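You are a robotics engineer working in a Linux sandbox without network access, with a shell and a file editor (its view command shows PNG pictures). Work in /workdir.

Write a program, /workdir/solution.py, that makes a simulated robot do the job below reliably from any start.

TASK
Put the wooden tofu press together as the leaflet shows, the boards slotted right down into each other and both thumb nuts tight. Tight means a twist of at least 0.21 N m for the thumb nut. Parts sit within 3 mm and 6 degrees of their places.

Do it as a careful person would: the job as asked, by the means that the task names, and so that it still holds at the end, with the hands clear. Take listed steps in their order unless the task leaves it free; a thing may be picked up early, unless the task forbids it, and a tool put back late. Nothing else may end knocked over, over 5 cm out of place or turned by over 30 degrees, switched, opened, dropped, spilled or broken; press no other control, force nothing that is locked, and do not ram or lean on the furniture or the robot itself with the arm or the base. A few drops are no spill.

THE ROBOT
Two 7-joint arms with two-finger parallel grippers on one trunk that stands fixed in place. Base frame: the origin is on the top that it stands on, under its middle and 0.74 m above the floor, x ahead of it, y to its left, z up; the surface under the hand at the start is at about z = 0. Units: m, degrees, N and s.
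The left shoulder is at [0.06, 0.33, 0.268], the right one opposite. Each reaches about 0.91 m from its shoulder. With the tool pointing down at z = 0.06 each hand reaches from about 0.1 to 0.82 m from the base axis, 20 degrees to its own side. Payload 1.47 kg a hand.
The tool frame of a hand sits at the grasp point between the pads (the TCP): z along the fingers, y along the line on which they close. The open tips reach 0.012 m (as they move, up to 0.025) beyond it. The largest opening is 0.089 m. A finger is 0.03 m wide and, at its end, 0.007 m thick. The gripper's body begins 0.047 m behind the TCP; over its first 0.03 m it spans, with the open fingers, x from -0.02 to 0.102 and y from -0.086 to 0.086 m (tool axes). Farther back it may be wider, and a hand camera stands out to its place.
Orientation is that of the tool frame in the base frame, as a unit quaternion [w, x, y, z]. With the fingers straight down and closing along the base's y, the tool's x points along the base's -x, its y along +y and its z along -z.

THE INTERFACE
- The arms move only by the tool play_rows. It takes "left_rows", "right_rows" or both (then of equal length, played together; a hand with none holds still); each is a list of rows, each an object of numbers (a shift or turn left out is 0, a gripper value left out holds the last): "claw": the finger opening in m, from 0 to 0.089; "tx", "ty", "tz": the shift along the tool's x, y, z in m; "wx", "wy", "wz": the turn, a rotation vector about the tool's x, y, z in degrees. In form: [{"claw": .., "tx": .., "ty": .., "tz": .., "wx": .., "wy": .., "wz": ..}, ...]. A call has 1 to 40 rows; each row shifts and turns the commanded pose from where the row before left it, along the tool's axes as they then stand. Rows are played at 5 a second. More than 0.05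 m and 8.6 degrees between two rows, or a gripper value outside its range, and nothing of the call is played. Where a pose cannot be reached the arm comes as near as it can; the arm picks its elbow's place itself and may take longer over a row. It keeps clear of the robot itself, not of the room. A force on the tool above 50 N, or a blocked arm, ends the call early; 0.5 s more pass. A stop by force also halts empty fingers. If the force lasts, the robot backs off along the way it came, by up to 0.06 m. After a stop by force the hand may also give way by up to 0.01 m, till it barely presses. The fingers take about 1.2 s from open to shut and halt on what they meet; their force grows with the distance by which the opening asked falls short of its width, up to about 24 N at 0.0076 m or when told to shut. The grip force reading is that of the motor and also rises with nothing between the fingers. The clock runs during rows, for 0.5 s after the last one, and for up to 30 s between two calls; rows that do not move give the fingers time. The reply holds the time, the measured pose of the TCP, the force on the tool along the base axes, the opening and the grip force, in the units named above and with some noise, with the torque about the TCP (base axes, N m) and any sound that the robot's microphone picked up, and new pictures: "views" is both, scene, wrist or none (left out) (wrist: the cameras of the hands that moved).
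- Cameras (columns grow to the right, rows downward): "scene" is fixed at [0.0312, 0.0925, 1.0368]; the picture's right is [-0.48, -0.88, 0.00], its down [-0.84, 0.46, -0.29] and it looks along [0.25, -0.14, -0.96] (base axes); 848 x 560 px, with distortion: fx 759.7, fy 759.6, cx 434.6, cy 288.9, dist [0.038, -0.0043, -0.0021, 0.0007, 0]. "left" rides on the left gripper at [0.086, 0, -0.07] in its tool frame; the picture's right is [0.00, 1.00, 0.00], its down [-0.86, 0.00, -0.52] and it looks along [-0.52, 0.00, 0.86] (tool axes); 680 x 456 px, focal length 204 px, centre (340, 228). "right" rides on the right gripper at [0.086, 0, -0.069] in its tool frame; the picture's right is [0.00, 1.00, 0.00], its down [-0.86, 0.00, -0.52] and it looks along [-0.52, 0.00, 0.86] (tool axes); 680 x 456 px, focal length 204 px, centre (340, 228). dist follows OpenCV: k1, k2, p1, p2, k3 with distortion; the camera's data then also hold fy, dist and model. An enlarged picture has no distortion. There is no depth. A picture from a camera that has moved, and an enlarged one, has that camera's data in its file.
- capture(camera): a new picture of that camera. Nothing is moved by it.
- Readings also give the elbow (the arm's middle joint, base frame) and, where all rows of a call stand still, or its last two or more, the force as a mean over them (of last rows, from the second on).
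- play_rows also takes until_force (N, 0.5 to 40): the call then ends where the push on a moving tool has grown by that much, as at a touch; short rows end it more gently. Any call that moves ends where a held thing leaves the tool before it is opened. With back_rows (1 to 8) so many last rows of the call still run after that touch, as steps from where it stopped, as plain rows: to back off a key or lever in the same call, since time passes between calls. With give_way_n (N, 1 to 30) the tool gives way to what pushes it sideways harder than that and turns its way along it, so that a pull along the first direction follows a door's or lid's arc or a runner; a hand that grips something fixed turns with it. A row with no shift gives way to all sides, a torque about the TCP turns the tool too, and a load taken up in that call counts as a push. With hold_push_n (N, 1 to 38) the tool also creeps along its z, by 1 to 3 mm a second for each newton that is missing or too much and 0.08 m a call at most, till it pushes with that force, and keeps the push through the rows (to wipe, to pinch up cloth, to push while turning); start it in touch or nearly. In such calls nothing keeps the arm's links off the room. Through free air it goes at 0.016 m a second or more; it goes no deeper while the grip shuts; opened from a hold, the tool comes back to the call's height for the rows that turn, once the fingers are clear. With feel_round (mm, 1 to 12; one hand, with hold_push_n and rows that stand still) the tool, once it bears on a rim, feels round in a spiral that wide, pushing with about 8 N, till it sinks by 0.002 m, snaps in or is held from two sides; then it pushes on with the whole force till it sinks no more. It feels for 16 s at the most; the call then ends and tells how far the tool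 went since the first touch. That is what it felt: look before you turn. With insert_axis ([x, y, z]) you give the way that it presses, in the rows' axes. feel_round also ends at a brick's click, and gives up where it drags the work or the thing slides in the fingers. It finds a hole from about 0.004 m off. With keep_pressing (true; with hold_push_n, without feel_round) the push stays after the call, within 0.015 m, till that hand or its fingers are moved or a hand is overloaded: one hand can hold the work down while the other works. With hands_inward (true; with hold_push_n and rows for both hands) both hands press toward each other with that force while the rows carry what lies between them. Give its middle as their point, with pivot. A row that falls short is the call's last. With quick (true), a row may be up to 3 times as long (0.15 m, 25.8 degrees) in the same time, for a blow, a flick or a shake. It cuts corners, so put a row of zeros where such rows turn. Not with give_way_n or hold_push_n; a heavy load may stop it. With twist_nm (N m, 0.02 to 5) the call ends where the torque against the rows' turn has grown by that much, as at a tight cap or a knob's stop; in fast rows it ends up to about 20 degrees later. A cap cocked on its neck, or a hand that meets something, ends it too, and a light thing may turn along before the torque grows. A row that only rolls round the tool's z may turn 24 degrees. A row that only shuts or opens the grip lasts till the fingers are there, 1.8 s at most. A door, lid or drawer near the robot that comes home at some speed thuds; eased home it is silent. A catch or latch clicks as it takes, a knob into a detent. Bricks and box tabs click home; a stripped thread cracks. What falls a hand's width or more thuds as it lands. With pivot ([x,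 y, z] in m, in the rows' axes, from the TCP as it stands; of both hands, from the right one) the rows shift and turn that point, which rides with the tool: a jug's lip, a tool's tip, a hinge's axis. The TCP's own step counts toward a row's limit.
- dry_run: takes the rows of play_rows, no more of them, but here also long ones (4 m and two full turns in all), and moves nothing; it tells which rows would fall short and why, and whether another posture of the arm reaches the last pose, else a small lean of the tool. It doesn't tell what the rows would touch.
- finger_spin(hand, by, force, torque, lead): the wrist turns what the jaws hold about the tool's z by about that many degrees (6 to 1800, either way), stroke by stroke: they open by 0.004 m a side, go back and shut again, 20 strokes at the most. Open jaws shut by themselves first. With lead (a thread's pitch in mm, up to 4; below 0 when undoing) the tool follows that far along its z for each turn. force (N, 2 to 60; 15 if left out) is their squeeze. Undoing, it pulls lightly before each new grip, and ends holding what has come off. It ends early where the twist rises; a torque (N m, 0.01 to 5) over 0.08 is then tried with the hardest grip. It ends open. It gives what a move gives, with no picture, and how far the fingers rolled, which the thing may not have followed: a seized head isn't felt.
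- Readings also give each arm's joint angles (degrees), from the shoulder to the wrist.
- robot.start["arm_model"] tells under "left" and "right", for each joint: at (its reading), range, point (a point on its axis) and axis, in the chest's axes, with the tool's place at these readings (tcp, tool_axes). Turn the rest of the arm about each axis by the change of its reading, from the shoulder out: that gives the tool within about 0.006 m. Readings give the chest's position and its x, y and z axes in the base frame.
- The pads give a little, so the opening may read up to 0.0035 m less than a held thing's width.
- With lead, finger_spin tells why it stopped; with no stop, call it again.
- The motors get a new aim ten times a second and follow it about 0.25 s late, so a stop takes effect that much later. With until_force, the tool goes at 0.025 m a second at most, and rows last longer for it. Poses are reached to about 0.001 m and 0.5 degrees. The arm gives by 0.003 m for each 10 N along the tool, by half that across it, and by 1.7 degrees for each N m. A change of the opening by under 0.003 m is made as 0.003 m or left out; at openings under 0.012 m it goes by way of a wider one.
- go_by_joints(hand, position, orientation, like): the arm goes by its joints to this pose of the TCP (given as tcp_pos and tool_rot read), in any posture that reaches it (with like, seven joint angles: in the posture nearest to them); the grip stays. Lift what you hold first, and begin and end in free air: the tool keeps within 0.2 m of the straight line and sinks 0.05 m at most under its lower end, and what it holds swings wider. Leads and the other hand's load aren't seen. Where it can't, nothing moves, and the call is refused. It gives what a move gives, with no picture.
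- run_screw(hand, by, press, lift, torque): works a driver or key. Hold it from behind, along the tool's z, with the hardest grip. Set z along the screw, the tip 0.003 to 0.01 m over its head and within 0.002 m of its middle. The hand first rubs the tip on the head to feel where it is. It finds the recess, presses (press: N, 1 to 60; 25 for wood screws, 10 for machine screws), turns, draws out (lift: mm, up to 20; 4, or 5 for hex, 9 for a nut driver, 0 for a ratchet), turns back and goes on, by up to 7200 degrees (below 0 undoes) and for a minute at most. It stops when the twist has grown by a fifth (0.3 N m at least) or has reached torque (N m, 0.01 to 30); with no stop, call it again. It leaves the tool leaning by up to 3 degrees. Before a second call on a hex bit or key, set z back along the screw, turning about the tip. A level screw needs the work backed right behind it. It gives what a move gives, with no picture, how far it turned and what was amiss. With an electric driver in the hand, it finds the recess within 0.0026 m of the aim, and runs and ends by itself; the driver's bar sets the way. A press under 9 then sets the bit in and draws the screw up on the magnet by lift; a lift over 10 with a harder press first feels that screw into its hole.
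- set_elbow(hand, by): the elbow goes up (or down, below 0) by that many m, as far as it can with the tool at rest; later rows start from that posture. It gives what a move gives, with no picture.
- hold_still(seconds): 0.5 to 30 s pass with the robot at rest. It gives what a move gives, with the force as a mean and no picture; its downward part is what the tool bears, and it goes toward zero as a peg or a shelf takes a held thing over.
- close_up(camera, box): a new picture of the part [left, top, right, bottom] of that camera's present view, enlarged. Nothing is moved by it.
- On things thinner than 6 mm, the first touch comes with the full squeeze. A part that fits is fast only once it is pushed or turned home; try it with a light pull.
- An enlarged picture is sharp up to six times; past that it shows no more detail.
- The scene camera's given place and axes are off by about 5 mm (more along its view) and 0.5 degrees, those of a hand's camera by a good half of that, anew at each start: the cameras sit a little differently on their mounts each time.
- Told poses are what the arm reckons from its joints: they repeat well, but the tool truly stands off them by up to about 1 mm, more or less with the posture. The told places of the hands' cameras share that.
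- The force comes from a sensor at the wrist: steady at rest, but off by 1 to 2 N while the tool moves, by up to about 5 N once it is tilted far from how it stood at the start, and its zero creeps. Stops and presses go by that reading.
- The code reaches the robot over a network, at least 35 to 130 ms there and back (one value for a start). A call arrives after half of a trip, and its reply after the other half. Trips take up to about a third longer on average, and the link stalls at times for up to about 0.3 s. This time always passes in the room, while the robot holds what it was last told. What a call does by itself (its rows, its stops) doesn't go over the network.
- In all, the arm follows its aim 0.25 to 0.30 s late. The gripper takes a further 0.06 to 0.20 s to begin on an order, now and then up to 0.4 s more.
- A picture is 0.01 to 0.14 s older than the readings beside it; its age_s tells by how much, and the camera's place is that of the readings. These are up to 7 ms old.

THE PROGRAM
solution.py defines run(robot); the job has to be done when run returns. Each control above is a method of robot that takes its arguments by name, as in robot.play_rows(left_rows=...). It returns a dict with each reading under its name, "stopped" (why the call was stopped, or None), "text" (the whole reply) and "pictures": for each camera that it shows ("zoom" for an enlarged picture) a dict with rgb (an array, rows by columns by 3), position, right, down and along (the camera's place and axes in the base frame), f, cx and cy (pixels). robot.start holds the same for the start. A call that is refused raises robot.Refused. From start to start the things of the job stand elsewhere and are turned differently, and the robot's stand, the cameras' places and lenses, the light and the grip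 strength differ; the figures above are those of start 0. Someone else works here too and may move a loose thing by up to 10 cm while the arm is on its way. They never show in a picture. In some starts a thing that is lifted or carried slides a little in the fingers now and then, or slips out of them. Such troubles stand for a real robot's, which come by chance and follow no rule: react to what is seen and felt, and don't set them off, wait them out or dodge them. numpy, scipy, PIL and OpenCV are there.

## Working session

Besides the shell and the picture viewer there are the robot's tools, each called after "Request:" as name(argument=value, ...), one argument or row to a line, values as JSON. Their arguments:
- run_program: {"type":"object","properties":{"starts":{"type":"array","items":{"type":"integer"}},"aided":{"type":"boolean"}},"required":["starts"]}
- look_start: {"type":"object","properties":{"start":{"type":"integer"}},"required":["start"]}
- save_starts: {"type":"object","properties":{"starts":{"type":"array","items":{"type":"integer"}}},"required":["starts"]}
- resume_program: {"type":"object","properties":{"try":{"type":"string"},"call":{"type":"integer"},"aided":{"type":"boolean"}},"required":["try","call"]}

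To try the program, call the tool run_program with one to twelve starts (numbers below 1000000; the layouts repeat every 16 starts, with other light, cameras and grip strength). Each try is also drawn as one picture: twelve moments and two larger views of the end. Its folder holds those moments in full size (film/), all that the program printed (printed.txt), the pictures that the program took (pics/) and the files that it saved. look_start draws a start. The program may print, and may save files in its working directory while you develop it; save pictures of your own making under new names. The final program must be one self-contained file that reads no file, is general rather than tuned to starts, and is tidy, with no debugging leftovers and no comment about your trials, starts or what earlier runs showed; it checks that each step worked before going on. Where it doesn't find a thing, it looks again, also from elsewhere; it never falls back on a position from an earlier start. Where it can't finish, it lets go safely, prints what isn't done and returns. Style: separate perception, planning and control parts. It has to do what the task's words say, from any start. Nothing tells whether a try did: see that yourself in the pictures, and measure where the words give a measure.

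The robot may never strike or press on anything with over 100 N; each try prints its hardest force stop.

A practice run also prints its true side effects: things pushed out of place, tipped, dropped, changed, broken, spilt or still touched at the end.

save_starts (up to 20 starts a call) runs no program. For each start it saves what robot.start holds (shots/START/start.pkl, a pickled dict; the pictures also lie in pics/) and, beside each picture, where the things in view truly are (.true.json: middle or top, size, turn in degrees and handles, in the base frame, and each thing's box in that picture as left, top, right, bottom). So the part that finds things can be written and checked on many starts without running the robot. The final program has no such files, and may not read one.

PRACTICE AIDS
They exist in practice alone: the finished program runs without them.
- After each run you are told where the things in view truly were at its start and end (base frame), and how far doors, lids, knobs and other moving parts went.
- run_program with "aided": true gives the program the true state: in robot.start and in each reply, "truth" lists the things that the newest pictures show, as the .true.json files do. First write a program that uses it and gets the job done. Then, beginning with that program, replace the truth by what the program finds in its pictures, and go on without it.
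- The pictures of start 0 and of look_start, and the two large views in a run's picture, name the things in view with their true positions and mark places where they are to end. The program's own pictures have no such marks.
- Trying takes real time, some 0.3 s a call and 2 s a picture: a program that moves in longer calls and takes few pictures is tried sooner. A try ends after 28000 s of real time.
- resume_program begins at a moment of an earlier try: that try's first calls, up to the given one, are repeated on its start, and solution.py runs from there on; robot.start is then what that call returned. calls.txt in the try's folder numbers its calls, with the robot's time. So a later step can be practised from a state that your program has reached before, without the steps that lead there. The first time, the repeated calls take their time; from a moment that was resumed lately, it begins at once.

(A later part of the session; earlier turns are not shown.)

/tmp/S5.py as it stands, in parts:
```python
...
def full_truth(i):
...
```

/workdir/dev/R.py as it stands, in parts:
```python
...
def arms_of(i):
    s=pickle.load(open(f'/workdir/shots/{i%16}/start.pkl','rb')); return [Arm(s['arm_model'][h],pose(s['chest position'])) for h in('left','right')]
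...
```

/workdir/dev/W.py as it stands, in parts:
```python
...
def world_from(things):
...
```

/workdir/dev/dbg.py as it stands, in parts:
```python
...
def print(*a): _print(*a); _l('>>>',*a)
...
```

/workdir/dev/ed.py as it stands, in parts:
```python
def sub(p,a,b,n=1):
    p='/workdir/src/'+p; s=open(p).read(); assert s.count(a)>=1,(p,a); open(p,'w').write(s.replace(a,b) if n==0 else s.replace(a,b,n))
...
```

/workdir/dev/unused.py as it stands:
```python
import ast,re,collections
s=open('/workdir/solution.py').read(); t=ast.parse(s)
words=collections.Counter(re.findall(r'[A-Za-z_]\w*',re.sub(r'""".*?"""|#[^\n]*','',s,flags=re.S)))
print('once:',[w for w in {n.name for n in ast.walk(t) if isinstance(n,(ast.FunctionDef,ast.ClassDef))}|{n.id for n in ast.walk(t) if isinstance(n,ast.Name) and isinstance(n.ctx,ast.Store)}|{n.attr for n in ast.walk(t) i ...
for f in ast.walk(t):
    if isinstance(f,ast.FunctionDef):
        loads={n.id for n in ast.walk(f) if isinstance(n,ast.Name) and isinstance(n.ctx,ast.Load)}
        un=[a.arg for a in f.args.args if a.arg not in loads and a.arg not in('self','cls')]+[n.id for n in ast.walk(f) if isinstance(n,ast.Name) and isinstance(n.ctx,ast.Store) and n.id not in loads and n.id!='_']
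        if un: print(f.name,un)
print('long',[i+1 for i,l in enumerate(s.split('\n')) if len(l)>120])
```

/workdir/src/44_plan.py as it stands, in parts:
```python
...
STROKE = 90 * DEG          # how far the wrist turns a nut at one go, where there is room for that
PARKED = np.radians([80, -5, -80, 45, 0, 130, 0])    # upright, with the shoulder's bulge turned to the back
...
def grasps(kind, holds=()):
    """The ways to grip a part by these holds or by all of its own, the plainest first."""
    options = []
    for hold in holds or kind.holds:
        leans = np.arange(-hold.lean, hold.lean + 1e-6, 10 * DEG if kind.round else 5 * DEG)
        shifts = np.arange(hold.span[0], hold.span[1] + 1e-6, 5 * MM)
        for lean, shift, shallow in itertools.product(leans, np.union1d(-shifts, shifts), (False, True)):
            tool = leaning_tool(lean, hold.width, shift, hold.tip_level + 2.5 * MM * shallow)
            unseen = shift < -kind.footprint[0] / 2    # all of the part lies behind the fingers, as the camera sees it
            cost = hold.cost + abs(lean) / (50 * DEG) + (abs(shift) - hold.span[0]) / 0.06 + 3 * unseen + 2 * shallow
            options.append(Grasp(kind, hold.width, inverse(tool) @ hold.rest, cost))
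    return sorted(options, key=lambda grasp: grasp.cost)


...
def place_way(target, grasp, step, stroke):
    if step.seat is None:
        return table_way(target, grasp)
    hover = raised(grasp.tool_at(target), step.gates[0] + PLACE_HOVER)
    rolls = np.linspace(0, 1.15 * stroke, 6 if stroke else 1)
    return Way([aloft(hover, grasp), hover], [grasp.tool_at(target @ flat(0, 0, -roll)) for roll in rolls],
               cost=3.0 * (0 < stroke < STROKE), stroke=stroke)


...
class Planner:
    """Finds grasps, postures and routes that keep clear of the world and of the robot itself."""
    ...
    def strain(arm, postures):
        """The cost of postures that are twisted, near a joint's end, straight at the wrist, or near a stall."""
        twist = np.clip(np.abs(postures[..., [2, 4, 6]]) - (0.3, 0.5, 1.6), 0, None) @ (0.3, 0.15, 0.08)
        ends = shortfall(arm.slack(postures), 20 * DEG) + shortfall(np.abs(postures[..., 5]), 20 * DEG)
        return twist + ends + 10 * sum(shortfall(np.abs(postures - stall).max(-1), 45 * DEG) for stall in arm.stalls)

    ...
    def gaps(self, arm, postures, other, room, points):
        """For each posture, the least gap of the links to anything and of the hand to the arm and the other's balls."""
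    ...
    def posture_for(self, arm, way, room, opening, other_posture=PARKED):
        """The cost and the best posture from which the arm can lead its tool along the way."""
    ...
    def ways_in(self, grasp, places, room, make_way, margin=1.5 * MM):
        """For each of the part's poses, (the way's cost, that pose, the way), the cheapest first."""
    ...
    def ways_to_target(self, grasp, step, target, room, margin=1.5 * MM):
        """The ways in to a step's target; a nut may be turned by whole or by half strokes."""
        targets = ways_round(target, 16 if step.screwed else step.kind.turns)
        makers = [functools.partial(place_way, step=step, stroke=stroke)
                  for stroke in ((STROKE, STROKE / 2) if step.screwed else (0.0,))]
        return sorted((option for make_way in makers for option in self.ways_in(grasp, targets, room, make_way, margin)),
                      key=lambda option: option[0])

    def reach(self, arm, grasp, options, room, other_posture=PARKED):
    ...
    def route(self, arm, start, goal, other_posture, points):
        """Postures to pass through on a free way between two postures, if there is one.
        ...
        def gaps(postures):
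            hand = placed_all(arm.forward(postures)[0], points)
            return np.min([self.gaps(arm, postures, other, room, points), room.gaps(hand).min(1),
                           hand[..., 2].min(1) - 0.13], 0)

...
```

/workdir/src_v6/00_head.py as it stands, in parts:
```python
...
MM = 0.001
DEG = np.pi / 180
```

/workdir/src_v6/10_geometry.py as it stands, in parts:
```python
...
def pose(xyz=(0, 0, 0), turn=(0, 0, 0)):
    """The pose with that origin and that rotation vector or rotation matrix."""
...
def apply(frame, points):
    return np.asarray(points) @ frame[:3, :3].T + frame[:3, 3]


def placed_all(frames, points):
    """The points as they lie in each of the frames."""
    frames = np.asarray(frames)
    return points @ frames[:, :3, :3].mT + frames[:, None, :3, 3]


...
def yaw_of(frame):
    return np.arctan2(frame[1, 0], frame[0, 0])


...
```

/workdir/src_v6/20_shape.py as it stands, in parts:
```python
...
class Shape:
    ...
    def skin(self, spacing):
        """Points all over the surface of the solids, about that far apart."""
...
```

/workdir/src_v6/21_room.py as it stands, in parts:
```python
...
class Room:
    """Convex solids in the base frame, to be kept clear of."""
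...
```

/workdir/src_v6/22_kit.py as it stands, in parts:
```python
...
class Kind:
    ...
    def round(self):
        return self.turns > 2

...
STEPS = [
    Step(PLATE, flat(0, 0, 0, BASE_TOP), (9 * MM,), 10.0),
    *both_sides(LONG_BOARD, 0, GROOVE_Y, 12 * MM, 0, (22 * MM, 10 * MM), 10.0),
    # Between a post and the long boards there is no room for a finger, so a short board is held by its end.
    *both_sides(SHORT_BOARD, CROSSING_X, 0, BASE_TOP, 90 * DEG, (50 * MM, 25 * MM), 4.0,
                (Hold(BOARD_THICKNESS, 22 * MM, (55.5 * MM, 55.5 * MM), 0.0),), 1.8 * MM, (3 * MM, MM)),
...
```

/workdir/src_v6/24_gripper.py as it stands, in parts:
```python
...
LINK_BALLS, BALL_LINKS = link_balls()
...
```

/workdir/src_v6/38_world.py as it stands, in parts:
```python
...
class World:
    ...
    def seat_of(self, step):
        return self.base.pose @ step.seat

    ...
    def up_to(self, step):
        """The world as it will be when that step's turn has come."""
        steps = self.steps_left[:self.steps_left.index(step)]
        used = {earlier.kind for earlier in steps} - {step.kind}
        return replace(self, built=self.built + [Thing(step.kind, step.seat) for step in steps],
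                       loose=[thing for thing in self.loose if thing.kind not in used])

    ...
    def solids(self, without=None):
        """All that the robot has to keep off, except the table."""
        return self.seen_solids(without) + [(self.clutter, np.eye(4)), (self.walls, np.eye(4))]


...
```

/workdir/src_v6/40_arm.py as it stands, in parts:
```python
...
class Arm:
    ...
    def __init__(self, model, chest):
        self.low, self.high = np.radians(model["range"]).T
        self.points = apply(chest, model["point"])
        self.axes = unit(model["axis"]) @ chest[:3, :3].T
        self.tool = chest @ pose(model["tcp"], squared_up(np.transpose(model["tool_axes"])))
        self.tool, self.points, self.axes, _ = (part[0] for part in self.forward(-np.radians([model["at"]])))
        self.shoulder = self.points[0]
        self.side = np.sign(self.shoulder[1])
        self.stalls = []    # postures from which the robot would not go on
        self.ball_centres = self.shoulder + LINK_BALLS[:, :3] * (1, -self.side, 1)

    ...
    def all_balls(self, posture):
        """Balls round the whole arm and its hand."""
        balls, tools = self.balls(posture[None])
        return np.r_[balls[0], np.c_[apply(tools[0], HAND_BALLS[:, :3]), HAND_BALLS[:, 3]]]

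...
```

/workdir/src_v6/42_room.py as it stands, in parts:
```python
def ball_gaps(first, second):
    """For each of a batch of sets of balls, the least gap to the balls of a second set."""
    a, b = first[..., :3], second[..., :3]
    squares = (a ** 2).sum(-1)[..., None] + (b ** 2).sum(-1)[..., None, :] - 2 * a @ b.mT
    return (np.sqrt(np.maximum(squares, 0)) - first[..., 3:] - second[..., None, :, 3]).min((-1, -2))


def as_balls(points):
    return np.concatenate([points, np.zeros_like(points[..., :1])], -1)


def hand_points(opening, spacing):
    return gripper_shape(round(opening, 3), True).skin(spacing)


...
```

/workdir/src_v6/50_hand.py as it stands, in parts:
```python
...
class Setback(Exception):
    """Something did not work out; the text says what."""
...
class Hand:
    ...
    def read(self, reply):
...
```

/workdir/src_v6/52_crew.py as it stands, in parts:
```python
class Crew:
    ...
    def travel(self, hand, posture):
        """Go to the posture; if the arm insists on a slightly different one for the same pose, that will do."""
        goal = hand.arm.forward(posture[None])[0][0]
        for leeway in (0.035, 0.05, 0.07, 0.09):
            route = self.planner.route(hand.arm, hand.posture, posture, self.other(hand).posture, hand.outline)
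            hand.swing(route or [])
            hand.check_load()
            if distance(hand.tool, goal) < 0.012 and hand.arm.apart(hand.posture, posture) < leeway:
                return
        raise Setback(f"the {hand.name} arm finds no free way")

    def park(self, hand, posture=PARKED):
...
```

```bash
cd /workdir && cat > /tmp/e1.py <<'EOF'
exec(open('/workdir/dev/ed.py').read())
sub('44_plan.py','''        makers = [functools.partial(place_way, step=step, stroke=stroke)
                  for stroke in ((STROKE, STROKE / 2) if step.screwed else (0.0,))]
        return sorted((option for make_way in makers for option in self.ways_in(grasp, targets, room, make_way, margin)),
                      key=lambda option: option[0])
''','''        options = []
        for stroke in (STROKE, STROKE / 2) if step.screwed else (0.0,):
            make_way = functools.partial(place_way, step=step, stroke=stroke)
            options += self.ways_in(grasp, targets, room, make_way, margin)
        return sorted(options, key=lambda option: option[0])
''')
EOF
python3 /tmp/e1.py && python3 dev/build.py && python3 dev/unused.py; export OMP_NUM_THREADS=1; (timeout 550 python3 dev/plan_test.py 8 14 > /tmp/p1.txt 2>&1 &  timeout 550 python3 dev/plan_test.py 10 9 > /tmp/p2.txt 2>&1; wait); cat /tmp/p1.txt /tmp/p2.txt; cat dev/dbg.py; cat dev/cfg.py
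```

```text
2692 lines
once: ['numpy']
long []
8 drain R c2.5/0.6 r12 47s | long  R c1.6/0.3 r11 29s | short R c3.4/0.0 r21 1s | ASIDE [ 0.1  -0.01]->[0.15 0.  ] thumb L c0.7/0.4 r11 7s | thumb R c1.9/0.0 r1X 10s total 135s
14 drain R c1.0/0.6 r11 18s | short R c3.3/0.0 r11 1s | thumb L c0.3/0.0 r11 22s | ASIDE [ 0.09 -0.25]->[0.35 0.18] thumb L c2.4/1.2 r12 49s total 122s
10 ASIDE [0.17 0.31]->[ 0.38 -0.23] drain L c2.2/1.1 r22 148s | short L c3.5/0.0 r11 1s | ASIDE [0.18 0.44]->[0.35 0.18] buffe L c1.0/0.8 r11 21s total 222s
9 drain R c1.3/0.6 r11 103s | short R c3.6/0.0 r11 1s | ASIDE [ 0.11 -0.44]->[ 0.4 -0.3] thumb R c1.2/0.8 r11 52s | thumb R c0.3/0.0 r11 32s | ASIDE [ 0.11 -0.25]->[ 0.22 -0.05] thumb L c2.7/1.2 r11 54s total 284s
# ---- development logging (not part of the final program)
import pickle,time,os,re
np.set_printoptions(precision=2,suppress=True,linewidth=220)
_LOG=open('log.txt','w',buffering=1); _S=dict(n=0,calls=0,t=0.0); _print=print
_TR=open('track.txt','w',buffering=1)
def _l(*a): _print('%4d %6.1f'%(_S['calls'],_S['t']),*a,file=_LOG)
def print(*a): _print(*a); _l('>>>',*a)
def mmdeg(v): return np.r_[v[:3]/MM,v[3:]/DEG]
def _draw(view,shape,place,bl):
    im=np.clip(view.rgb[...,::-1],0,255).astype(np.uint8).copy()
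    pts,pix,nrm=seen_edges(view,shape,place,bl)
    if len(pts):
        way,c=nearest_edges(view,pix,nrm,1.5)
        for p,w,k in zip(pix,way,c):
            cv2.circle(im,tuple(np.round(p*16).astype(int)),16,(0,255,0) if abs(w)<1.3 and k>EDGE_CONTRAST else (0,0,255),-1,cv2.LINE_AA,4)
    return im
_fe=fit_edges
def fit_edges(views,shape,guess,sigma,pivot=None,blockers=(),search=True):
    f=_fe(views,shape,guess,sigma,pivot,blockers,search); _S['last']=(views,shape,guess,blockers); _S['args']=(sigma,pivot); return f
_KINDS={'tofu press base':BASE,'drain plate':PLATE,'long side board':LONG_BOARD,'short end board':SHORT_BOARD,'wooden plunger':PLUNGER,'press bar':BAR,'rubber buffer':BUFFER,'thumb nut':NUT,'leaflet':LEAFLET,'lr':RACKS[LONG_BOARD],'sr':RACKS[SHORT_BOARD]}
def _name(shape):
    for n,k in _KINDS.items():
        if k.shape is shape: return n
    if shape is MAST: return 'mast'
    return next((o/1000 for o in range(-2,92) if gripper_shape(o/1000) is shape),None)
def _err(shape,place):
    n=_name(shape); c=apply(place,(0,0,np.ptp(np.vstack(shape.corners)[:,2])/2))
    e=[(c-t['centre'])@place[:3,:3]/MM for t in _S.get('truth') or [] if t['name']==n]
    tl=[t['tilt'] for t in _S.get('truth') or [] if t['name']==n]; i=np.argmin(np.linalg.norm(e,axis=1)) if e else 0
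    return 'ERR %s'%e[i].round(1)+(' tilt %.0f/%d'%(tilt_of(place)/DEG,tl[i]) if tl[i]>2 or tilt_of(place)>.05 else '') if e else ''
_vi=View.__init__
def _view_init(v,picture,frame): _vi(v,picture,frame); v.picture={k:picture[k] for k in ('f','cx','cy')}; v.picture['rgb']=np.clip(picture['rgb'],0,255).astype(np.uint8)
View.__init__=_view_init
def _pack(v):
    p=v.picture
    return dict(png=cv2.imencode('.png',np.clip(np.asarray(p['rgb']),0,255).astype(np.uint8))[1],f=p['f'],cx=p['cx'],cy=p['cy'],frame=v.frame,covered=cv2.imencode('.png',v.covered)[1])
def _wrap_sight(name):
    fn=globals()[name]
    def w(hand,world,*a):
        f=fn(hand,world,*a); views,shape,guess,bl=_S['last']; _S['n']+=1
        tag=name[6:]; d=offset(guess,f.pose)
        if tag=='held': d=offset(pose(guess[:3,3],hand.tool[:3,:3]),f.pose@pose(turn=guess[:3,:3].T@hand.tool[:3,:3])); tag+='%.1f'%(a[-1]/MM)
        _l('  see#%d'%_S['n'],tag,'s%.2f w%.2f n%d'%(f.support,f.weakest,f.count),mmdeg(d),_err(shape,f.pose))
        os.makedirs('d',exist_ok=True)
        pickle.dump(dict(views=[_pack(v) for v in views],shape=_name(shape),guess=guess,args=_S['args'],bl=[(_name(s),p) for s,p in bl],pose=f.pose,truth=_S.get('truth')),open('d/%03d.pkl'%_S['n'],'wb'))
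        cv2.imwrite('d/%03d_%s.jpg'%(_S['n'],tag),np.hstack([cv2.resize(_draw(v,shape,f.pose,bl),(680,456)) for v in views]),[1,80])
        return f
    globals()[name]=w
for _n in [n for n in list(globals()) if n.startswith('sight_')]: _wrap_sight(_n)
def _wrap(cls,name,before=None,after=None):
    fn=getattr(cls,name)
    def w(self,*a,**k):
        if before: before(self,*a,**k)
        r=fn(self,*a,**k)
        if after: after(self,r,*a,**k)
        return r
    setattr(cls,name,w)
def _after_read(h,r,reply):
    _S['t']=reply.get('time_s',_S['t']); h.force=np.array(reply[h.name+'_force'])
    if h.stopped: _l('  stop',h.name,re.sub(r'stopped in | \(\w+ hand\)|the force on the tool changed by as much as was asked|; the commanded.*','',h.stopped)[:90],'F',h.force,'op %.1f'%(h.opening/MM),'z %.1f'%(h.tool[2,3]/MM))
    if reply.get('heard'): _l('  HEARD',reply['heard'])
    _TR.write('%d %s %s %.4f\n'%(_S['calls'],h.name,' '.join('%.4f'%x for x in h.posture),h.opening))
    _S['grip']=reply.get(h.name+'_gripper_force')
_wrap(Hand,'read',after=_after_read)
_wrap(Hand,'calibrate',after=lambda h,f:_l('cal',h.name,'%.2f'%f.support,mmdeg(offset(h.told_mount,h.mount))))
_wrap(Fitter,'press_home',after=lambda f,r:_l('  PRESSED',r))
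_wrap(Taker,'slide',before=lambda t:_l('== SLIDE',t.kind.name,t.hand.name,t.thing.pose[:3,3]/MM,t.transfer.shift/MM,'cost %.1f'%t.transfer.cost))
_wrap(Hand,'swing',after=lambda h,r,p:not len(p) or h.arm.apart(h.posture,p[-1])<.035 or _l('  swing failed',h.name,np.degrees(h.posture).round(),np.degrees(p).round()))
def _after_play(h,r,rows,**k):
    if 'hold_push_n' in k and 'wz' in rows[0]: _S.setdefault('tw',[]).append((h.twist,h.opening,h.force[2]))
_wrap(Hand,'play',after=_after_play)
_wrap(Hand,'mean_twist',after=lambda h,r,c:_S.__setitem__('rest',r))
_wrap(Screwer,'brisk_stroke',after=lambda s,r:_S.__setitem__('spins',_S.get('spins',0)+1))
def _after_slow(s,r):
    t=np.array(_S.pop('tw')); _l('  SLOW after',_S.get('spins'),'borne %.3f'%r,'rest %.3f'%_S['rest'],'tw',' '.join('%d'%round(100*(x-_S['rest'])) for x in t[:,0]),'| op',' '.join('%d'%round(x*1e4-300) for x in t[:,1]),'| Fz %.1f'%t[:,2].mean())
_wrap(Screwer,'slow_stroke',after=_after_slow)
_wrap(Taker,'take',before=lambda t:(_S.__setitem__('spins',0),_l('== TAKE',t.kind.name,t.hand.name,'cost %.1f'%t.transfer.cost,t.thing.pose[:3,3]/MM,'tilt %.0f'%(tilt_of(t.thing.pose)/DEG),'grasp',mmdeg(offset(DOWN,inverse(t.grasp.held)))[[0,4]])))
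_wrap(Taker,'grip',after=lambda t,r:_l('  gripped %.1f'%(t.hand.opening/MM),_S['grip'],mmdeg(offset(inverse(t.grasp.held),inverse(t.hand.load.held)))))
_wrap(Fitter,'approach',before=lambda f:_l('-- FIT',f.kind.name))
_wrap(Fitter,'line_up',after=lambda f,r,h,a:_l('  lined %.0f'%(h/MM),mmdeg(offset(raised(f.target,h),f.hand.part))))
_wrap(Fitter,'lower',after=lambda f,r,h:_l('  lowered %.0f:'%(h/MM),mmdeg(offset(f.target,f.hand.part)),'F',f.hand.force,'op %.1f'%(f.hand.opening/MM)))
def _before_survey(s,world,wanted,hints):
    os.makedirs('d',exist_ok=True); T=lambda ts:[(_name(t.kind.shape),t.pose) for t in ts if t]
    pickle.dump(dict(wide=[_pack(v) for v in s.wide],sharp=[_pack(v) for v in s.sharp],base=T([world.base]),built=T(world.built),wanted=[_name(k.shape) for k in wanted],hints=hints,loose=T(world.loose),standing=T(world.standing),truth=_S.get('truth')),open('d/%03d_survey.pkl'%(_S['n']+1),'wb'))
def _after_survey(s,r,world,wanted,hints):
    _S['n']+=1; os.makedirs('d',exist_ok=True)
    _l('SURVEY#%d'%_S['n'],r,[(t.kind.name[:7],*(t.pose[:2,3]/MM).round().tolist(),round(yaw_of(t.pose)/DEG),*(['z%.0f t%.0f'%(t.pose[2,3]/MM,tilt_of(t.pose)/DEG),_err(t.kind.shape,t.pose)] if tilt_of(t.pose)>.01 else [])) for t in ([world.base] if world.base else [])+world.loose+world.standing])
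    ims=[np.clip(v.rgb[...,::-1],0,255).astype(np.uint8) for v in s.sharp]
    cv2.imwrite('d/%03d_survey.jpg'%_S['n'],np.vstack(ims))
_wrap(Survey,'update',before=_before_survey,after=_after_survey)
class _Robot:
    def __init__(s,r): s.r=r; s.start=r.start; s.Refused=r.Refused
    def __getattr__(s,n):
        f=getattr(s.r,n)
        def w(**k):
            _S['calls']+=1
            try:
                r=f(**k)
                if r.get('truth'): _S['truth']=r['truth']['things'] if isinstance(r['truth'],dict) else r['truth']
                return r
            except s.r.Refused as e: _l('  REFUSED',n,str(e)[:200]); raise
        return w
_run=run
def run(robot):
    t=time.time(); _run(_Robot(robot)); _l('real %.0f s'%(time.time()-t))
_wrap(Fitter,'take_over',before=lambda f,t:_l('== TAKE OVER',f.kind.name,t.thing.pose[:3,3]/MM))
_ho=hand_over
def hand_over(crew,giver,posture): _l('== HAND OVER',giver.name); _ho(crew,giver,posture)
_sd=set_down
def set_down(crew,hand,reach): _l('== SET DOWN',hand.load.kind.name,reach.part[:3,3]/MM,'tilt %.0f'%(tilt_of(reach.part)/DEG)); _sd(crew,hand,reach)
import resource
_wrap(Job,'clear_hands',after=lambda j,r:_l('peak MB',resource.getrusage(resource.RUSAGE_SELF).ru_maxrss//1024))
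def _after_move(h,r,*goals,**k):
    if not r and not h.stopped: _l('  SHORT',h.name,mmdeg(offset(h.tool,goals[-1])),np.degrees(h.posture).round(),_S.get('text','').replace('\n',' ')[:0]+str(_S.get('notes')))
_wrap(Hand,'move',after=_after_move)
_wrap(Hand,'read',before=lambda h,reply:_S.update(text=reply.get('text',''),notes=[l[:250] for l in reply.get('text','').split('\n') if not re.match(r'left_|right_|chest|time_s',l)]))
DROPS=5
def CFG(world):
    table={(273,28):[NUT],(266,10):[BUFFER],(211,-56):[PLUNGER],(225,46):[LONG_BOARD],(277,-91):[SHORT_BOARD],(262,-106):[NUT],(261,-207):[BAR,PLATE],(204,132):[PLUNGER],(101,163):[BUFFER]}
    return table[min(table,key=lambda k:np.hypot(*(world.base.pose[:2,3]/MM-k)))]
```

```bash
cd /workdir && cat > dev/t13.py <<'EOF'
exec(open('/workdir/dev/R.py').read())
arms=arms_of(8); arm=arms[1]
w=world_from(full_truth(8)); st=STEPS[-1]; w2=w.up_to(st); P=Planner(arms,w2); g=grasps(st.kind,st.holds)[0]
print([ (t.kind.name,t.pose[:3,3].round(3)) for t in w2.loose])
room=Room(w2.solids())
opts=P.ways_to_target(g,st,w2.seat_of(st),room,0.0)
pts=np.r_[hand_points(g.width,.018),apply(g.held,st.kind.shape.skin(.012))]
other=arms[0].all_balls(PARKED)
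def parts(q):
    balls,tools=arm.balls(q[None]); moving,hand=balls[:,BALL_LINKS>=2],as_balls(placed_all(tools,pts))
    return {n:round(float(g.min()/MM),1) for n,g in dict(links_other=ball_gaps(moving,other),own=ball_gaps(balls[:,BALL_LINKS>=5],balls[:,BALL_LINKS<=2]),hand_other=ball_gaps(hand,other),feet=ball_gaps(hand,P.feet),room=room.gaps(moving[...,:3],moving[...,3]).min(1),hroom=room.gaps(hand[...,:3]),z=hand[...,2]-.13).items()}
for c,part,way in opts:
    if np.isfinite(c):
        cost,q=P.posture_for(arm,way,room,g.opening)
        if np.isfinite(cost):
            t=time.time(); r=P.route(arm,PARKED,q,PARKED,pts)
            print(round(yaw_of(part)/DEG),round(way.stroke/DEG),round(c,1),round(cost,1),np.degrees(q).round(),parts(q),r and len(r),'%.0fs'%(time.time()-t))
EOF
OMP_NUM_THREADS=1 python3 dev/t13.py
```

```text
[('thumb nut', array([ 0.147, -0.099,  0.   ])), ('thumb nut', array([ 0.096, -0.007,  0.   ]))]
118 90 0.0 1.5 [-151.  -60.  -84.  103.  -59.   89. -165.] {'links_other': 44.9, 'own': 208.0, 'hand_other': 21.3, 'feet': 20.9, 'room': 33.0, 'hroom': 46.0, 'z': 50.0} None 2s
73 45 3.0 0.7 [  86.   11.    9.  107.   -2.   62. -157.] {'links_other': 44.8, 'own': 201.1, 'hand_other': 23.3, 'feet': 19.6, 'room': 50.0, 'hroom': 46.0, 'z': 50.0} 2 0s
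96 45 3.0 1.0 [  32.   29.   74.  106.  -30.   68. -160.] {'links_other': 44.9, 'own': 164.5, 'hand_other': 22.6, 'feet': 17.2, 'room': 50.0, 'hroom': 46.0, 'z': 50.0} 3 1s
118 45 3.0 1.2 [-151.  -63.  -82.  102.  -62.   92. -164.] {'links_other': 44.9, 'own': 208.4, 'hand_other': 21.3, 'feet': 20.9, 'room': 33.3, 'hroom': 46.0, 'z': 50.0} None 2s
```

```bash
cd /workdir && cat > /tmp/e1.py <<'EOF'
exec(open('/workdir/dev/ed.py').read())
sub('44_plan.py','''        twist = np.clip(np.abs(postures[..., [2, 4, 6]]) - (0.3, 0.5, 1.6), 0, None) @ (0.3, 0.15, 0.08)
''','''        twist = np.clip(np.abs(postures[..., ::2]) - (2.2, 0.3, 0.5, 1.6), 0, None) @ (3, 0.3, 0.15, 0.08)
''')
sub('44_plan.py','cost=3.0 * (0 < stroke < STROKE)','cost=1.5 * (0 < stroke < STROKE)')
sub('52_crew.py','''                return
        raise Setback(f"the {hand.name} arm finds no free way")''','''                return
        hand.arm.stalls.append(posture)
        raise Setback(f"the {hand.name} arm finds no free way")''')
sub('40_arm.py','self.stalls = []    # postures from which the robot would not go on','self.stalls = []    # postures that the robot did not get to, or would not go on from')
EOF
python3 /tmp/e1.py && python3 dev/build.py dev/dbg.py && OMP_NUM_THREADS=1 python3 dev/t13.py; grep -n "def \|^class " src/38_world.py src/36_stray.py | head -60
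```

```text
2811 lines
[('thumb nut', array([ 0.147, -0.099,  0.   ])), ('thumb nut', array([ 0.096, -0.007,  0.   ]))]
118 90 0.0 1.6 [  28.   53.   92.  103.  -54.   84. -168.] {'links_other': 44.9, 'own': 167.2, 'hand_other': 21.3, 'feet': 20.9, 'room': 50.0, 'hroom': 46.0, 'z': 50.0} 3 1s
73 45 1.5 0.7 [  86.   11.    9.  107.   -2.   62. -157.] {'links_other': 44.8, 'own': 201.1, 'hand_other': 23.3, 'feet': 19.6, 'room': 50.0, 'hroom': 46.0, 'z': 50.0} 2 0s
96 45 1.5 1.0 [  32.   29.   74.  106.  -30.   68. -160.] {'links_other': 44.9, 'own': 164.5, 'hand_other': 22.6, 'feet': 17.2, 'room': 50.0, 'hroom': 46.0, 'z': 50.0} 3 1s
118 45 1.5 1.4 [  28.   56.   94.  103.  -56.   86. -167.] {'links_other': 44.9, 'own': 167.8, 'hand_other': 21.3, 'feet': 20.9, 'room': 50.0, 'hroom': 46.0, 'z': 50.0} 3 1s
src/38_world.py:2:class Thing:
src/38_world.py:9:class World:
src/38_world.py:21:    def unseen(cls, free_ys):
src/38_world.py:29:    def steps_left(self):
src/38_world.py:32:    def step_for(self, kind):
src/38_world.py:35:    def seat_of(self, step):
src/38_world.py:38:    def loose_ones(self, kind):
src/38_world.py:41:    def odds(self, place):
src/38_world.py:46:    def correct(self, thing, place):
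src/38_world.py:54:    def up_to(self, step):
src/38_world.py:61:    def built_solids(self):
src/38_world.py:64:    def seen_solids(self, without=None):
src/38_world.py:69:    def solids(self, without=None):
src/38_world.py:74:class Survey:
src/38_world.py:79:    def __init__(self, wide, sharp):
src/38_world.py:84:    def cover(self, things):
src/38_world.py:87:    def best(self, options):
src/38_world.py:94:    def base(self, built, before):
src/38_world.py:105:    def aligned(self, kind, place):
src/38_world.py:115:    def rack(self, board, wanted):
src/38_world.py:127:    def leaflet(self, base):
src/38_world.py:131:    def parts(self, world, kind, wanted):
src/38_world.py:141:    def strays(self, world, kind, wanted, guesses, hints):
src/38_world.py:155:    def update(self, world, wanted, hints):
src/38_world.py:182:def fit_part(views, kind, guess, sigma, pivot, blockers):
src/38_world.py:191:def fit_resting(views, kind, place, doubt, blockers):
src/38_world.py:199:def sight_loose(hand, world, thing, doubt):
src/38_world.py:219:def sight_held(hand, world, views, held, doubt):
src/38_world.py:228:def sight_base(hand, world, views, blockers, doubt):
src/38_world.py:234:def sight_seated(hand, world, views, kind, place):
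src/36_stray.py:1:class Clues:
src/36_stray.py:6:    def __init__(self, view, kind, known):
src/36_stray.py:22:    def colour_at(self, points):
src/36_stray.py:26:    def rate(self, places, sharpness):
src/36_stray.py:40:def stray_sites(kind, clues, hints):
src/36_stray.py:54:def random_places(site, skin, random, count):
src/36_stray.py:67:def levers_of(points):
src/36_stray.py:72:def jostled(places, corners, random, spread):
src/36_stray.py:83:def stray_places(kind, clues, site, random):
src/36_stray.py:87:    def rate(places, sharpness):
src/36_stray.py:105:def find_stray(kind, views, known, guesses, hints):
src/36_stray.py:111:    def merit(fit):
src/36_stray.py:117:    def refined(place):
```

Request:
run_program(
  starts=[104,105,106,110,107,111],
)

```text
start 104: the program ran to its end; ended at 1208 s after 689 calls; force stops 0; side effects: none; picture: runs/045_start104/film.png
truly, at the start (base frame, m): tofu press base middle [0.101, 0.163, 0.067], turned 163.0 degrees; drain plate middle [0.203, 0.327, 0.006], turned -117.0 degrees; long side board middle [0.344, -0.039, 0.04], turned 173.0 degrees; short end board middle [0.401, -0.175, 0.035], turned 150.0 degrees; long side board middle [0.338, -0.081, 0.04], turned 173.0 degrees; short end board middle [0.38, -0.211, 0.035], turned 150.0 degrees; wooden plunger middle [0.374, 0.374, 0.029], turned -111.0 degrees; press bar middle [0.351, 0.136, 0.007], turned -109.0 degrees; rubber buffer middle [0.435, 0.165, 0.008], turned -37.0 degrees; rubber buffer middle [0.262, 0.214, 0.008], turned 146.0 degrees; thumb nut middle [0.147, -0.099, 0.009], turned 5.0 degrees; thumb nut middle [0.096, -0.007, 0.009], turned 71.0 degrees; leaflet middle [0.587, 0.117, 0.133], turned -93.0 degrees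; iron pot prong middle [0.345, 0.525, 0.044], turned -180.0 degrees; iron pot prong middle [0.345, 0.565, 0.044], turned -180.0 degrees; iron pot prong middle [0.345, 0.605, 0.044], turned -180.0 degrees
truly, at the end (base frame, m): tofu press base middle [0.102, 0.163, 0.067], turned 163.0 degrees; long side board middle [0.113, 0.195, 0.043], turned -17.0 degrees; short end board middle [0.154, 0.147, 0.048], turned -108.0 degrees; long side board middle [0.092, 0.13, 0.043], turned -17.0 degrees; short end board middle [0.051, 0.179, 0.048], turned -108.0 degrees; wooden plunger middle [0.104, 0.163, 0.064], turned -17.0 degrees; press bar middle [0.102, 0.163, 0.102], turned -17.0 degrees; rubber buffer middle [0.018, 0.188, 0.117], turned 85.0 degrees; thumb nut middle [0.186, 0.136, 0.134], turned 0.0 degrees; thumb nut middle [0.018, 0.189, 0.134], turned -135.0 degrees
Setback: the right arm finds no free way.
Setback: the right arm finds no free way.
The press is together.

start 105: the program ran to its end; ended at 1155 s after 612 calls; force stops 0; side effects: none; picture: runs/045_start105/film.png
truly, at the start (base frame, m): tofu press base middle [0.269, -0.245, 0.067], turned -91.0 degrees; drain plate middle [0.207, -0.059, 0.006], turned -77.0 degrees; long side board middle [0.354, -0.398, 0.04], turned -176.0 degrees; short end board middle [0.251, -0.552, 0.035], turned 163.0 degrees; long side board middle [0.357, -0.44, 0.04], turned -176.0 degrees; short end board middle [0.239, -0.592, 0.035], turned 163.0 degrees; wooden plunger middle [0.445, 0.029, 0.029], turned 98.0 degrees; press bar middle [0.391, -0.169, 0.007], turned 101.0 degrees; rubber buffer middle [0.438, -0.321, 0.008], turned -79.0 degrees; rubber buffer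 middle [0.328, -0.008, 0.008], turned -56.0 degrees; thumb nut middle [0.112, -0.252, 0.009], turned 168.0 degrees; long board rack middle [0.356, -0.419, 0.01], turned -86.0 degrees; short board rack middle [0.245, -0.572, 0.01], turned -107.0 degrees; iron pot prong middle [0.345, 0.175, 0.044], turned -180.0 degrees; iron pot prong middle [0.345, 0.215, 0.044], turned -180.0 degrees; leaflet middle [0.58, -0.292, 0.133], turned -95.0 degrees
truly, at the end (base frame, m): tofu press base middle [0.27, -0.245, 0.067], turned -90.0 degrees; drain plate middle [0.27, -0.245, 0.029], turned -91.0 degrees; long side board middle [0.236, -0.244, 0.043], turned -90.0 degrees; short end board middle [0.271, -0.19, 0.048], turned 180.0 degrees; long side board middle [0.304, -0.245, 0.043], turned 89.0 degrees; short end board middle [0.27, -0.299, 0.048], turned 180.0 degrees; wooden plunger middle [0.27, -0.246, 0.064], turned 89.0 degrees; press bar middle [0.27, -0.244, 0.102], turned 90.0 degrees; rubber buffer middle [0.269, -0.332, 0.117], turned 11.0 degrees; rubber buffer middle [0.271, -0.157, 0.117], turned 125.0 degrees; thumb nut middle [0.27, -0.157, 0.134], turned 83.0 degrees; thumb nut middle [0.269, -0.333, 0.134], turned -163.0 degrees
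The press is together.

start 106: the program ran to its end; ended at 1094 s after 624 calls; force stops 0; side effects: none; picture: runs/045_start106/film.png
truly, at the start (base frame, m): tofu press base middle [0.204, 0.132, 0.067], turned -89.0 degrees; drain plate middle [0.171, 0.312, 0.006], turned -104.0 degrees; long side board middle [0.361, -0.031, 0.04], turned 177.0 degrees; short end board middle [0.2, -0.199, 0.035], turned -174.0 degrees; long side board middle [0.359, -0.073, 0.04], turned 177.0 degrees; short end board middle [0.204, -0.241, 0.035], turned -174.0 degrees; wooden plunger middle [0.385, 0.302, 0.029], turned -178.0 degrees; press bar middle [0.359, 0.121, 0.007], turned 96.0 degrees; rubber buffer middle [0.182, 0.435, 0.008], turned 172.0 degrees; rubber buffer middle [0.24, 0.397, 0.008], turned -65.0 degrees; thumb nut middle [0.157, -0.02, 0.009], turned 109.0 degrees; thumb nut middle [0.107, -0.082, 0.009], turned 98.0 degrees; iron pot prong middle [0.345, 0.525, 0.044], turned -180.0 degrees; iron pot prong middle [0.345, 0.565, 0.044], turned -180.0 degrees; iron pot prong middle [0.345, 0.605, 0.044], turned -180.0 degrees; iron pot prong middle [0.345, 0.645, 0.044], turned -180.0 degrees
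truly, at the end (base frame, m): tofu press base middle [0.204, 0.131, 0.067], turned -89.0 degrees; drain plate middle [0.204, 0.132, 0.029], turned -89.0 degrees; long side board middle [0.17, 0.13, 0.043], turned -89.0 degrees; short end board middle [0.202, 0.185, 0.048], turned -179.0 degrees; long side board middle [0.238, 0.132, 0.043], turned -89.0 degrees; short end board middle [0.204, 0.077, 0.048], turned -179.0 degrees; wooden plunger middle [0.205, 0.13, 0.064], turned 91.0 degrees; press bar middle [0.205, 0.13, 0.102], turned 91.0 degrees; rubber buffer middle [0.202, 0.22, 0.117], turned 105.0 degrees; rubber buffer middle [0.207, 0.043, 0.117], turned -159.0 degrees; thumb nut middle [0.202, 0.219, 0.134], turned -117.0 degrees; thumb nut middle [0.206, 0.043, 0.134], turned 65.0 degrees
Setback: there is no room to grip the drain plate that way.
The press is together.

start 110: the program ran to its end; ended at 1474 s after 803 calls; force stops 0; side effects: none; picture: runs/045_start110/film.png
truly, at the start (base frame, m): tofu press base middle [0.255, -0.035, 0.067], turned -90.0 degrees; drain plate middle [0.113, 0.085, 0.006], turned -110.0 degrees; long side board middle [0.327, -0.207, 0.04], turned -172.0 degrees; short end board middle [0.338, -0.342, 0.035], turned -157.0 degrees; long side board middle [0.332, -0.249, 0.04], turned -172.0 degrees; short end board middle [0.354, -0.381, 0.035], turned -157.0 degrees; wooden plunger middle [0.406, 0.172, 0.029], turned -84.0 degrees; press bar middle [0.392, -0.005, 0.007], turned -108.0 degrees; rubber buffer middle [0.223, 0.2, 0.008], turned 175.0 degrees; rubber buffer middle [0.149, -0.022, 0.008], turned -129.0 degrees; thumb nut middle [0.132, -0.153, 0.009], turned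 -112.0 degrees; thumb nut middle [0.095, -0.249, 0.009], turned 70.0 degrees; long board rack middle [0.33, -0.228, 0.01], turned -82.0 degrees; short board rack middle [0.346, -0.362, 0.01], turned -67.0 degrees; leaflet middle [0.589, -0.016, 0.133], turned -98.0 degrees; iron pot prong middle [0.345, 0.375, 0.044], turned -180.0 degrees
truly, at the end (base frame, m): tofu press base middle [0.255, -0.031, 0.067], turned -90.0 degrees; long side board middle [0.289, -0.031, 0.043], turned 90.0 degrees; short end board middle [0.254, 0.023, 0.048], turned 0.0 degrees; long side board middle [0.221, -0.031, 0.043], turned -90.0 degrees; short end board middle [0.255, -0.085, 0.048], turned -180.0 degrees; wooden plunger middle [0.256, -0.033, 0.064], turned -90.0 degrees; press bar middle [0.254, -0.032, 0.102], turned 90.0 degrees; rubber buffer middle [0.254, 0.056, 0.117], turned -95.0 degrees; rubber buffer middle [0.255, -0.119, 0.117], turned -105.0 degrees; thumb nut middle [0.255, -0.119, 0.134], turned 18.0 degrees; thumb nut middle [0.255, 0.057, 0.134], turned 176.0 degrees
Setback: the press bar is not between the fingers.
Setback: the right hand was stopped on its way.
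Setback: the buffer is not between the fingers.
Setback: the thumb nut is not between the fingers.
The press is together.

start 107: the program ran to its end; ended at 1244 s after 688 calls; force stops 0; side effects: none; picture: runs/045_start107/film.png
truly, at the start (base frame, m): tofu press base middle [0.262, -0.106, 0.067], turned -88.0 degrees; drain plate middle [0.227, 0.228, 0.006], turned -144.0 degrees; long side board middle [0.349, -0.259, 0.04], turned 178.0 degrees; short end board middle [0.208, -0.412, 0.035], turned -163.0 degrees; long side board middle [0.348, -0.301, 0.04], turned 178.0 degrees; short end board middle [0.22, -0.452, 0.035], turned -163.0 degrees; wooden plunger middle [0.437, 0.204, 0.029], turned -115.0 degrees; press bar middle [0.394, 0.013, 0.007], turned -101.0 degrees; rubber buffer middle [0.086, -0.036, 0.008], turned 28.0 degrees; rubber buffer middle [0.176, 0.052, 0.008], turned -35.0 degrees; thumb nut middle [0.018, -0.16, 0.009], turned 33.0 degrees; thumb nut middle [0.173, -0.265, 0.009], turned 114.0 degrees; long board rack middle [0.348, -0.28, 0.01], turned -92.0 degrees; leaflet middle [0.609, -0.007, 0.133], turned -89.0 degrees; iron pot prong middle [0.345, 0.325, 0.044], turned -180.0 degrees; iron pot prong middle [0.345, 0.365, 0.044], turned -180.0 degrees
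truly, at the end (base frame, m): tofu press base middle [0.263, -0.104, 0.067], turned -89.0 degrees; drain plate middle [0.263, -0.103, 0.029], turned 91.0 degrees; long side board middle [0.229, -0.104, 0.043], turned -89.0 degrees; short end board middle [0.262, -0.049, 0.048], turned 1.0 degrees; long side board middle [0.297, -0.103, 0.043], turned -89.0 degrees; short end board middle [0.264, -0.158, 0.048], turned -179.0 degrees; wooden plunger middle [0.263, -0.105, 0.064], turned 91.0 degrees; press bar middle [0.263, -0.104, 0.102], turned -88.0 degrees; rubber buffer middle [0.26, -0.016, 0.117], turned -64.0 degrees; rubber buffer middle [0.265, -0.192, 0.117], turned 17.0 degrees; thumb nut middle [0.265, -0.192, 0.134], turned -27.0 degrees; thumb nut middle [0.26, -0.016, 0.134], turned 40.0 degrees
Setback: the plunger is not between the fingers.
Setback: the plunger is not between the fingers.
The press is together.

start 111: the program ran to its end; ended at 1222 s after 679 calls; force stops 0; side effects: none; picture: runs/045_start111/film.png
truly, at the start (base frame, m): tofu press base middle [0.261, -0.207, 0.067], turned -87.0 degrees; drain plate middle [0.148, 0.08, 0.006], turned -139.0 degrees; long side board middle [0.364, -0.389, 0.04], turned -179.0 degrees; short end board middle [0.411, -0.528, 0.035], turned -163.0 degrees; long side board middle [0.365, -0.431, 0.04], turned -179.0 degrees; short end board middle [0.424, -0.568, 0.035], turned -163.0 degrees; wooden plunger middle [0.405, 0.018, 0.029], turned -121.0 degrees; press bar middle [0.381, -0.236, 0.007], turned -92.0 degrees; rubber buffer middle [0.168, -0.262, 0.008], turned 99.0 degrees; rubber buffer middle [0.457, -0.168, 0.008], turned 167.0 degrees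; thumb nut middle [0.12, -0.458, 0.009], turned 143.0 degrees; thumb nut middle [0.252, -0.519, 0.009], turned 64.0 degrees; leaflet middle [0.593, -0.227, 0.133], turned -88.0 degrees; iron pot prong middle [0.345, 0.175, 0.044], turned -180.0 degrees; iron pot prong middle [0.345, 0.215, 0.044], turned -180.0 degrees; iron pot prong middle [0.345, 0.255, 0.044], turned -180.0 degrees
truly, at the end (base frame, m): tofu press base middle [0.26, -0.205, 0.067], turned -87.0 degrees; long side board middle [0.226, -0.206, 0.043], turned -87.0 degrees; short end board middle [0.263, -0.258, 0.048], turned 3.0 degrees; long side board middle [0.294, -0.202, 0.043], turned 93.0 degrees; short end board middle [0.257, -0.15, 0.048], turned 3.0 degrees; wooden plunger middle [0.26, -0.204, 0.064], turned -87.0 degrees; press bar middle [0.261, -0.204, 0.102], turned 93.0 degrees; rubber buffer middle [0.255, -0.116, 0.117], turned 80.0 degrees; rubber buffer middle [0.266, -0.292, 0.117], turned 125.0 degrees; thumb nut middle [0.255, -0.117, 0.134], turned -136.0 degrees; thumb nut middle [0.265, -0.293, 0.134], turned 180.0 degrees
Setback: the press bar is not where it was.
Setback: the thumb nut is not between the fingers.
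The press is together.
```

```bash
cd /workdir; for s in 104 105 106 110 107 111; do echo "--- $s"; grep -E ">>>|SLOW|SET DOWN|swing failed|SHORT|REFUSED|PRESSED|real" runs/045_start$s/log.txt | cut -c1-200 | sed -E 's/ tw .*//' ; done
```

```text
--- 104
 392  687.3   swing failed right [ 48.  -2. -18.  70.   2. 102.  50.] [[ 80.  -5. -80.  45.   0. 130.   0.]]
 497  877.7   SLOW after 23 borne 0.336 rest -0.006
 515  913.7 == SET DOWN thumb nut [150.   0.   0.] tilt 0
 523  946.2   swing failed left [ 55.  -2. -62.  46.   5. 130.  -4.] [[ 80.  -5. -80.  45.   0. 130.   0.]]
 543  983.7   REFUSED go_by_joints it found no way there; nothing moved
 543  983.7   swing failed right [  29.   39.   84.  107.  -42.   83. -119.] [[  29.    1.   65.  117.   -9.   84.   30.]
 544  983.7   REFUSED go_by_joints it found no way there; nothing moved
 544  983.7   swing failed right [  29.   39.   84.  107.  -42.   83. -119.] [[  28.   54.   92.  103.  -54.   84. -168.]]
 545  983.7   REFUSED go_by_joints it found no way there; nothing moved
 545  983.7   swing failed right [  29.   39.   84.  107.  -42.   83. -119.] [[  28.   54.   92.  103.  -54.   84. -168.]]
 546  983.7   REFUSED go_by_joints it found no way there; nothing moved
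 546  983.7   swing failed right [  29.   39.   84.  107.  -42.   83. -119.] [[  28.   54.   92.  103.  -54.   84. -168.]]
 546  983.7 >>> Setback: the right arm finds no free way.
 569 1011.0   REFUSED go_by_joints it found no way there; nothing moved
 569 1011.0   swing failed right [ 91.   4. -46.  76.   3.  96.  31.] [[111.  11. -18. 108.   4.  62.  63.]]
 570 1011.0   REFUSED go_by_joints it found no way there; nothing moved
 570 1011.0   swing failed right [ 91.   4. -46.  76.   3.  96.  31.] [[111.  11. -18. 108.   4.  62.  63.]]
 571 1011.0   REFUSED go_by_joints it found no way there; nothing moved
 571 1011.0   swing failed right [ 91.   4. -46.  76.   3.  96.  31.] [[111.  11. -18. 108.   4.  62.  63.]]
 572 1011.0   REFUSED go_by_joints it found no way there; nothing moved
 572 1011.0   swing failed right [ 91.   4. -46.  76.   3.  96.  31.] [[111.  11. -18. 108.   4.  62.  63.]]
 572 1011.0 >>> Setback: the right arm finds no free way.
 680 1194.6   SLOW after 23 borne 0.332 rest -0.010
 689 1207.7 >>> The press is together.
 689 1207.7 real 1099 s
--- 105
  10   13.9   swing failed left [ 44.  -2. -52.  46.   6. 130.  -4.] [[ 80.  -5. -80.  45.   0. 130.   0.]]
 375  643.2 == SET DOWN thumb nut [ 400. -300.    0.] tilt 0
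 480  879.5   SLOW after 23 borne 0.390 rest -0.022
 498  936.5 == SET DOWN thumb nut [225. -50.   0.] tilt 0
 605 1145.2   SLOW after 23 borne 0.333 rest -0.020
 612 1154.7 >>> The press is together.
 612 1154.7 real 1202 s
--- 106
   9   11.4   swing failed right [ 38.  -1. -22.  56.   0. 119. -44.] [[ 80.  -5. -80.  45.   0. 130.   0.]]
  10   13.6   swing failed right [ 53.  -2. -60.  46.   5. 130.  -4.] [[ 80.  -5. -80.  45.   0. 130.   0.]]
  33   61.5 >>> Setback: there is no room to grip the drain plate that way.
 148  282.6   swing failed right [32. -1.  6. 82.  0. 94. -8.] [[ 80.  -5. -80.  45.   0. 130.   0.]]
 350  613.1 == SET DOWN buffer [350. 175.   0.] tilt 0
 496  880.0   SLOW after 24 borne 0.346 rest 0.010
 617 1084.5   SLOW after 23 borne 0.331 rest 0.010
 624 1093.5 >>> The press is together.
 624 1093.5 real 1148 s
--- 110
 274  451.0   swing failed right [ 67.   0. -22. 121.  -0.  59. -27.] [[ 31.  -0.  14. 120.   0.  60. -28.]]
 275  452.7   swing failed right [ 67.  -0. -22. 121.  -0.  59. -27.] [[ 31.  -0.  14. 120.   0.  60. -28.]]
 284  469.1 >>> Setback: the press bar is not between the fingers.
 318  537.1   swing failed left [-64. -26.  32.  78.  68. 135. -27.] [[ 52. -26. -30.  84.  28. 104.  -2.]
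 364  614.6 >>> Setback: the right hand was stopped on its way.
 388  638.9 >>> Setback: the buffer is not between the fingers.
 580  988.5   SLOW after 24 borne 0.340 rest 0.010
 588 1028.7   swing failed left [ 84.  -1.   0. 132.  26.  23. 139.] [[123.  -1. -39. 132.  24.  22. 140.]]
 589 1030.3   swing failed left [ 84.  -1.   0. 131.  25.  23. 139.] [[123.  -1. -39. 132.  24.  22. 140.]]
 600 1049.9 == SET DOWN thumb nut [350. 175.   0.] tilt 0
 620 1097.2 >>> Setback: the thumb nut is not between the fingers.
 651 1160.8 == SET DOWN thumb nut [357.76 196.52  14.45] tilt 90
 663 1214.8   swing failed left [ 47.  -2. -54.  46.   6. 130.  -4.] [[ 80.  -5. -80.  45.   0. 130.   0.]]
 678 1240.6 == SET DOWN thumb nut [350. 175.   0.] tilt 0
 688 1271.4   swing failed right [ 37.  -1. -46.  46.   6. 130.  -4.] [[ 80.  -5. -80.  45.   0. 130.   0.]]
 689 1273.3   swing failed right [ 54.  -2. -61.  46.   5. 130.  -3.] [[ 80.  -5. -80.  45.   0. 130.   0.]]
 796 1465.5   SLOW after 23 borne 0.336 rest 0.014
 803 1474.4 >>> The press is together.
 803 1474.4 real 1311 s
--- 107
 242  396.3 >>> Setback: the plunger is not between the fingers.
 271  453.9 >>> Setback: the plunger is not between the fingers.
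 326  555.2   swing failed left [ 25.  -1.   7.  82.   0.  94. -12.] [[ 80.  -5. -80.  45.   0. 130.   0.]]
 328  559.3   swing failed left [ 49.  -2. -56.  46.   5. 130.  -3.] [[ 80.  -5. -80.  45.   0. 130.   0.]]
 416  702.6 == SET DOWN buffer [275.  75.   0.] tilt 0
 557  973.6   SLOW after 24 borne 0.353 rest 0.022
 574 1028.6 == SET DOWN thumb nut [300. 100.   0.] tilt 0
 681 1235.2   SLOW after 23 borne 0.348 rest 0.012
 688 1244.2 >>> The press is together.
 688 1244.2 real 1144 s
--- 111
 274  445.6 >>> Setback: the press bar is not where it was.
 376  662.1 == SET DOWN buffer [200. -25.   0.] tilt 0
 426  759.6 >>> Setback: the thumb nut is not between the fingers.
 544  961.7   SLOW after 24 borne 0.327 rest -0.010
 562  995.9 == SET DOWN thumb nut [175. -25.   0.] tilt 0
 672 1212.7   SLOW after 24 borne 0.340 rest -0.020
 679 1221.8 >>> The press is together.
 679 1221.8 real 1167 s
```

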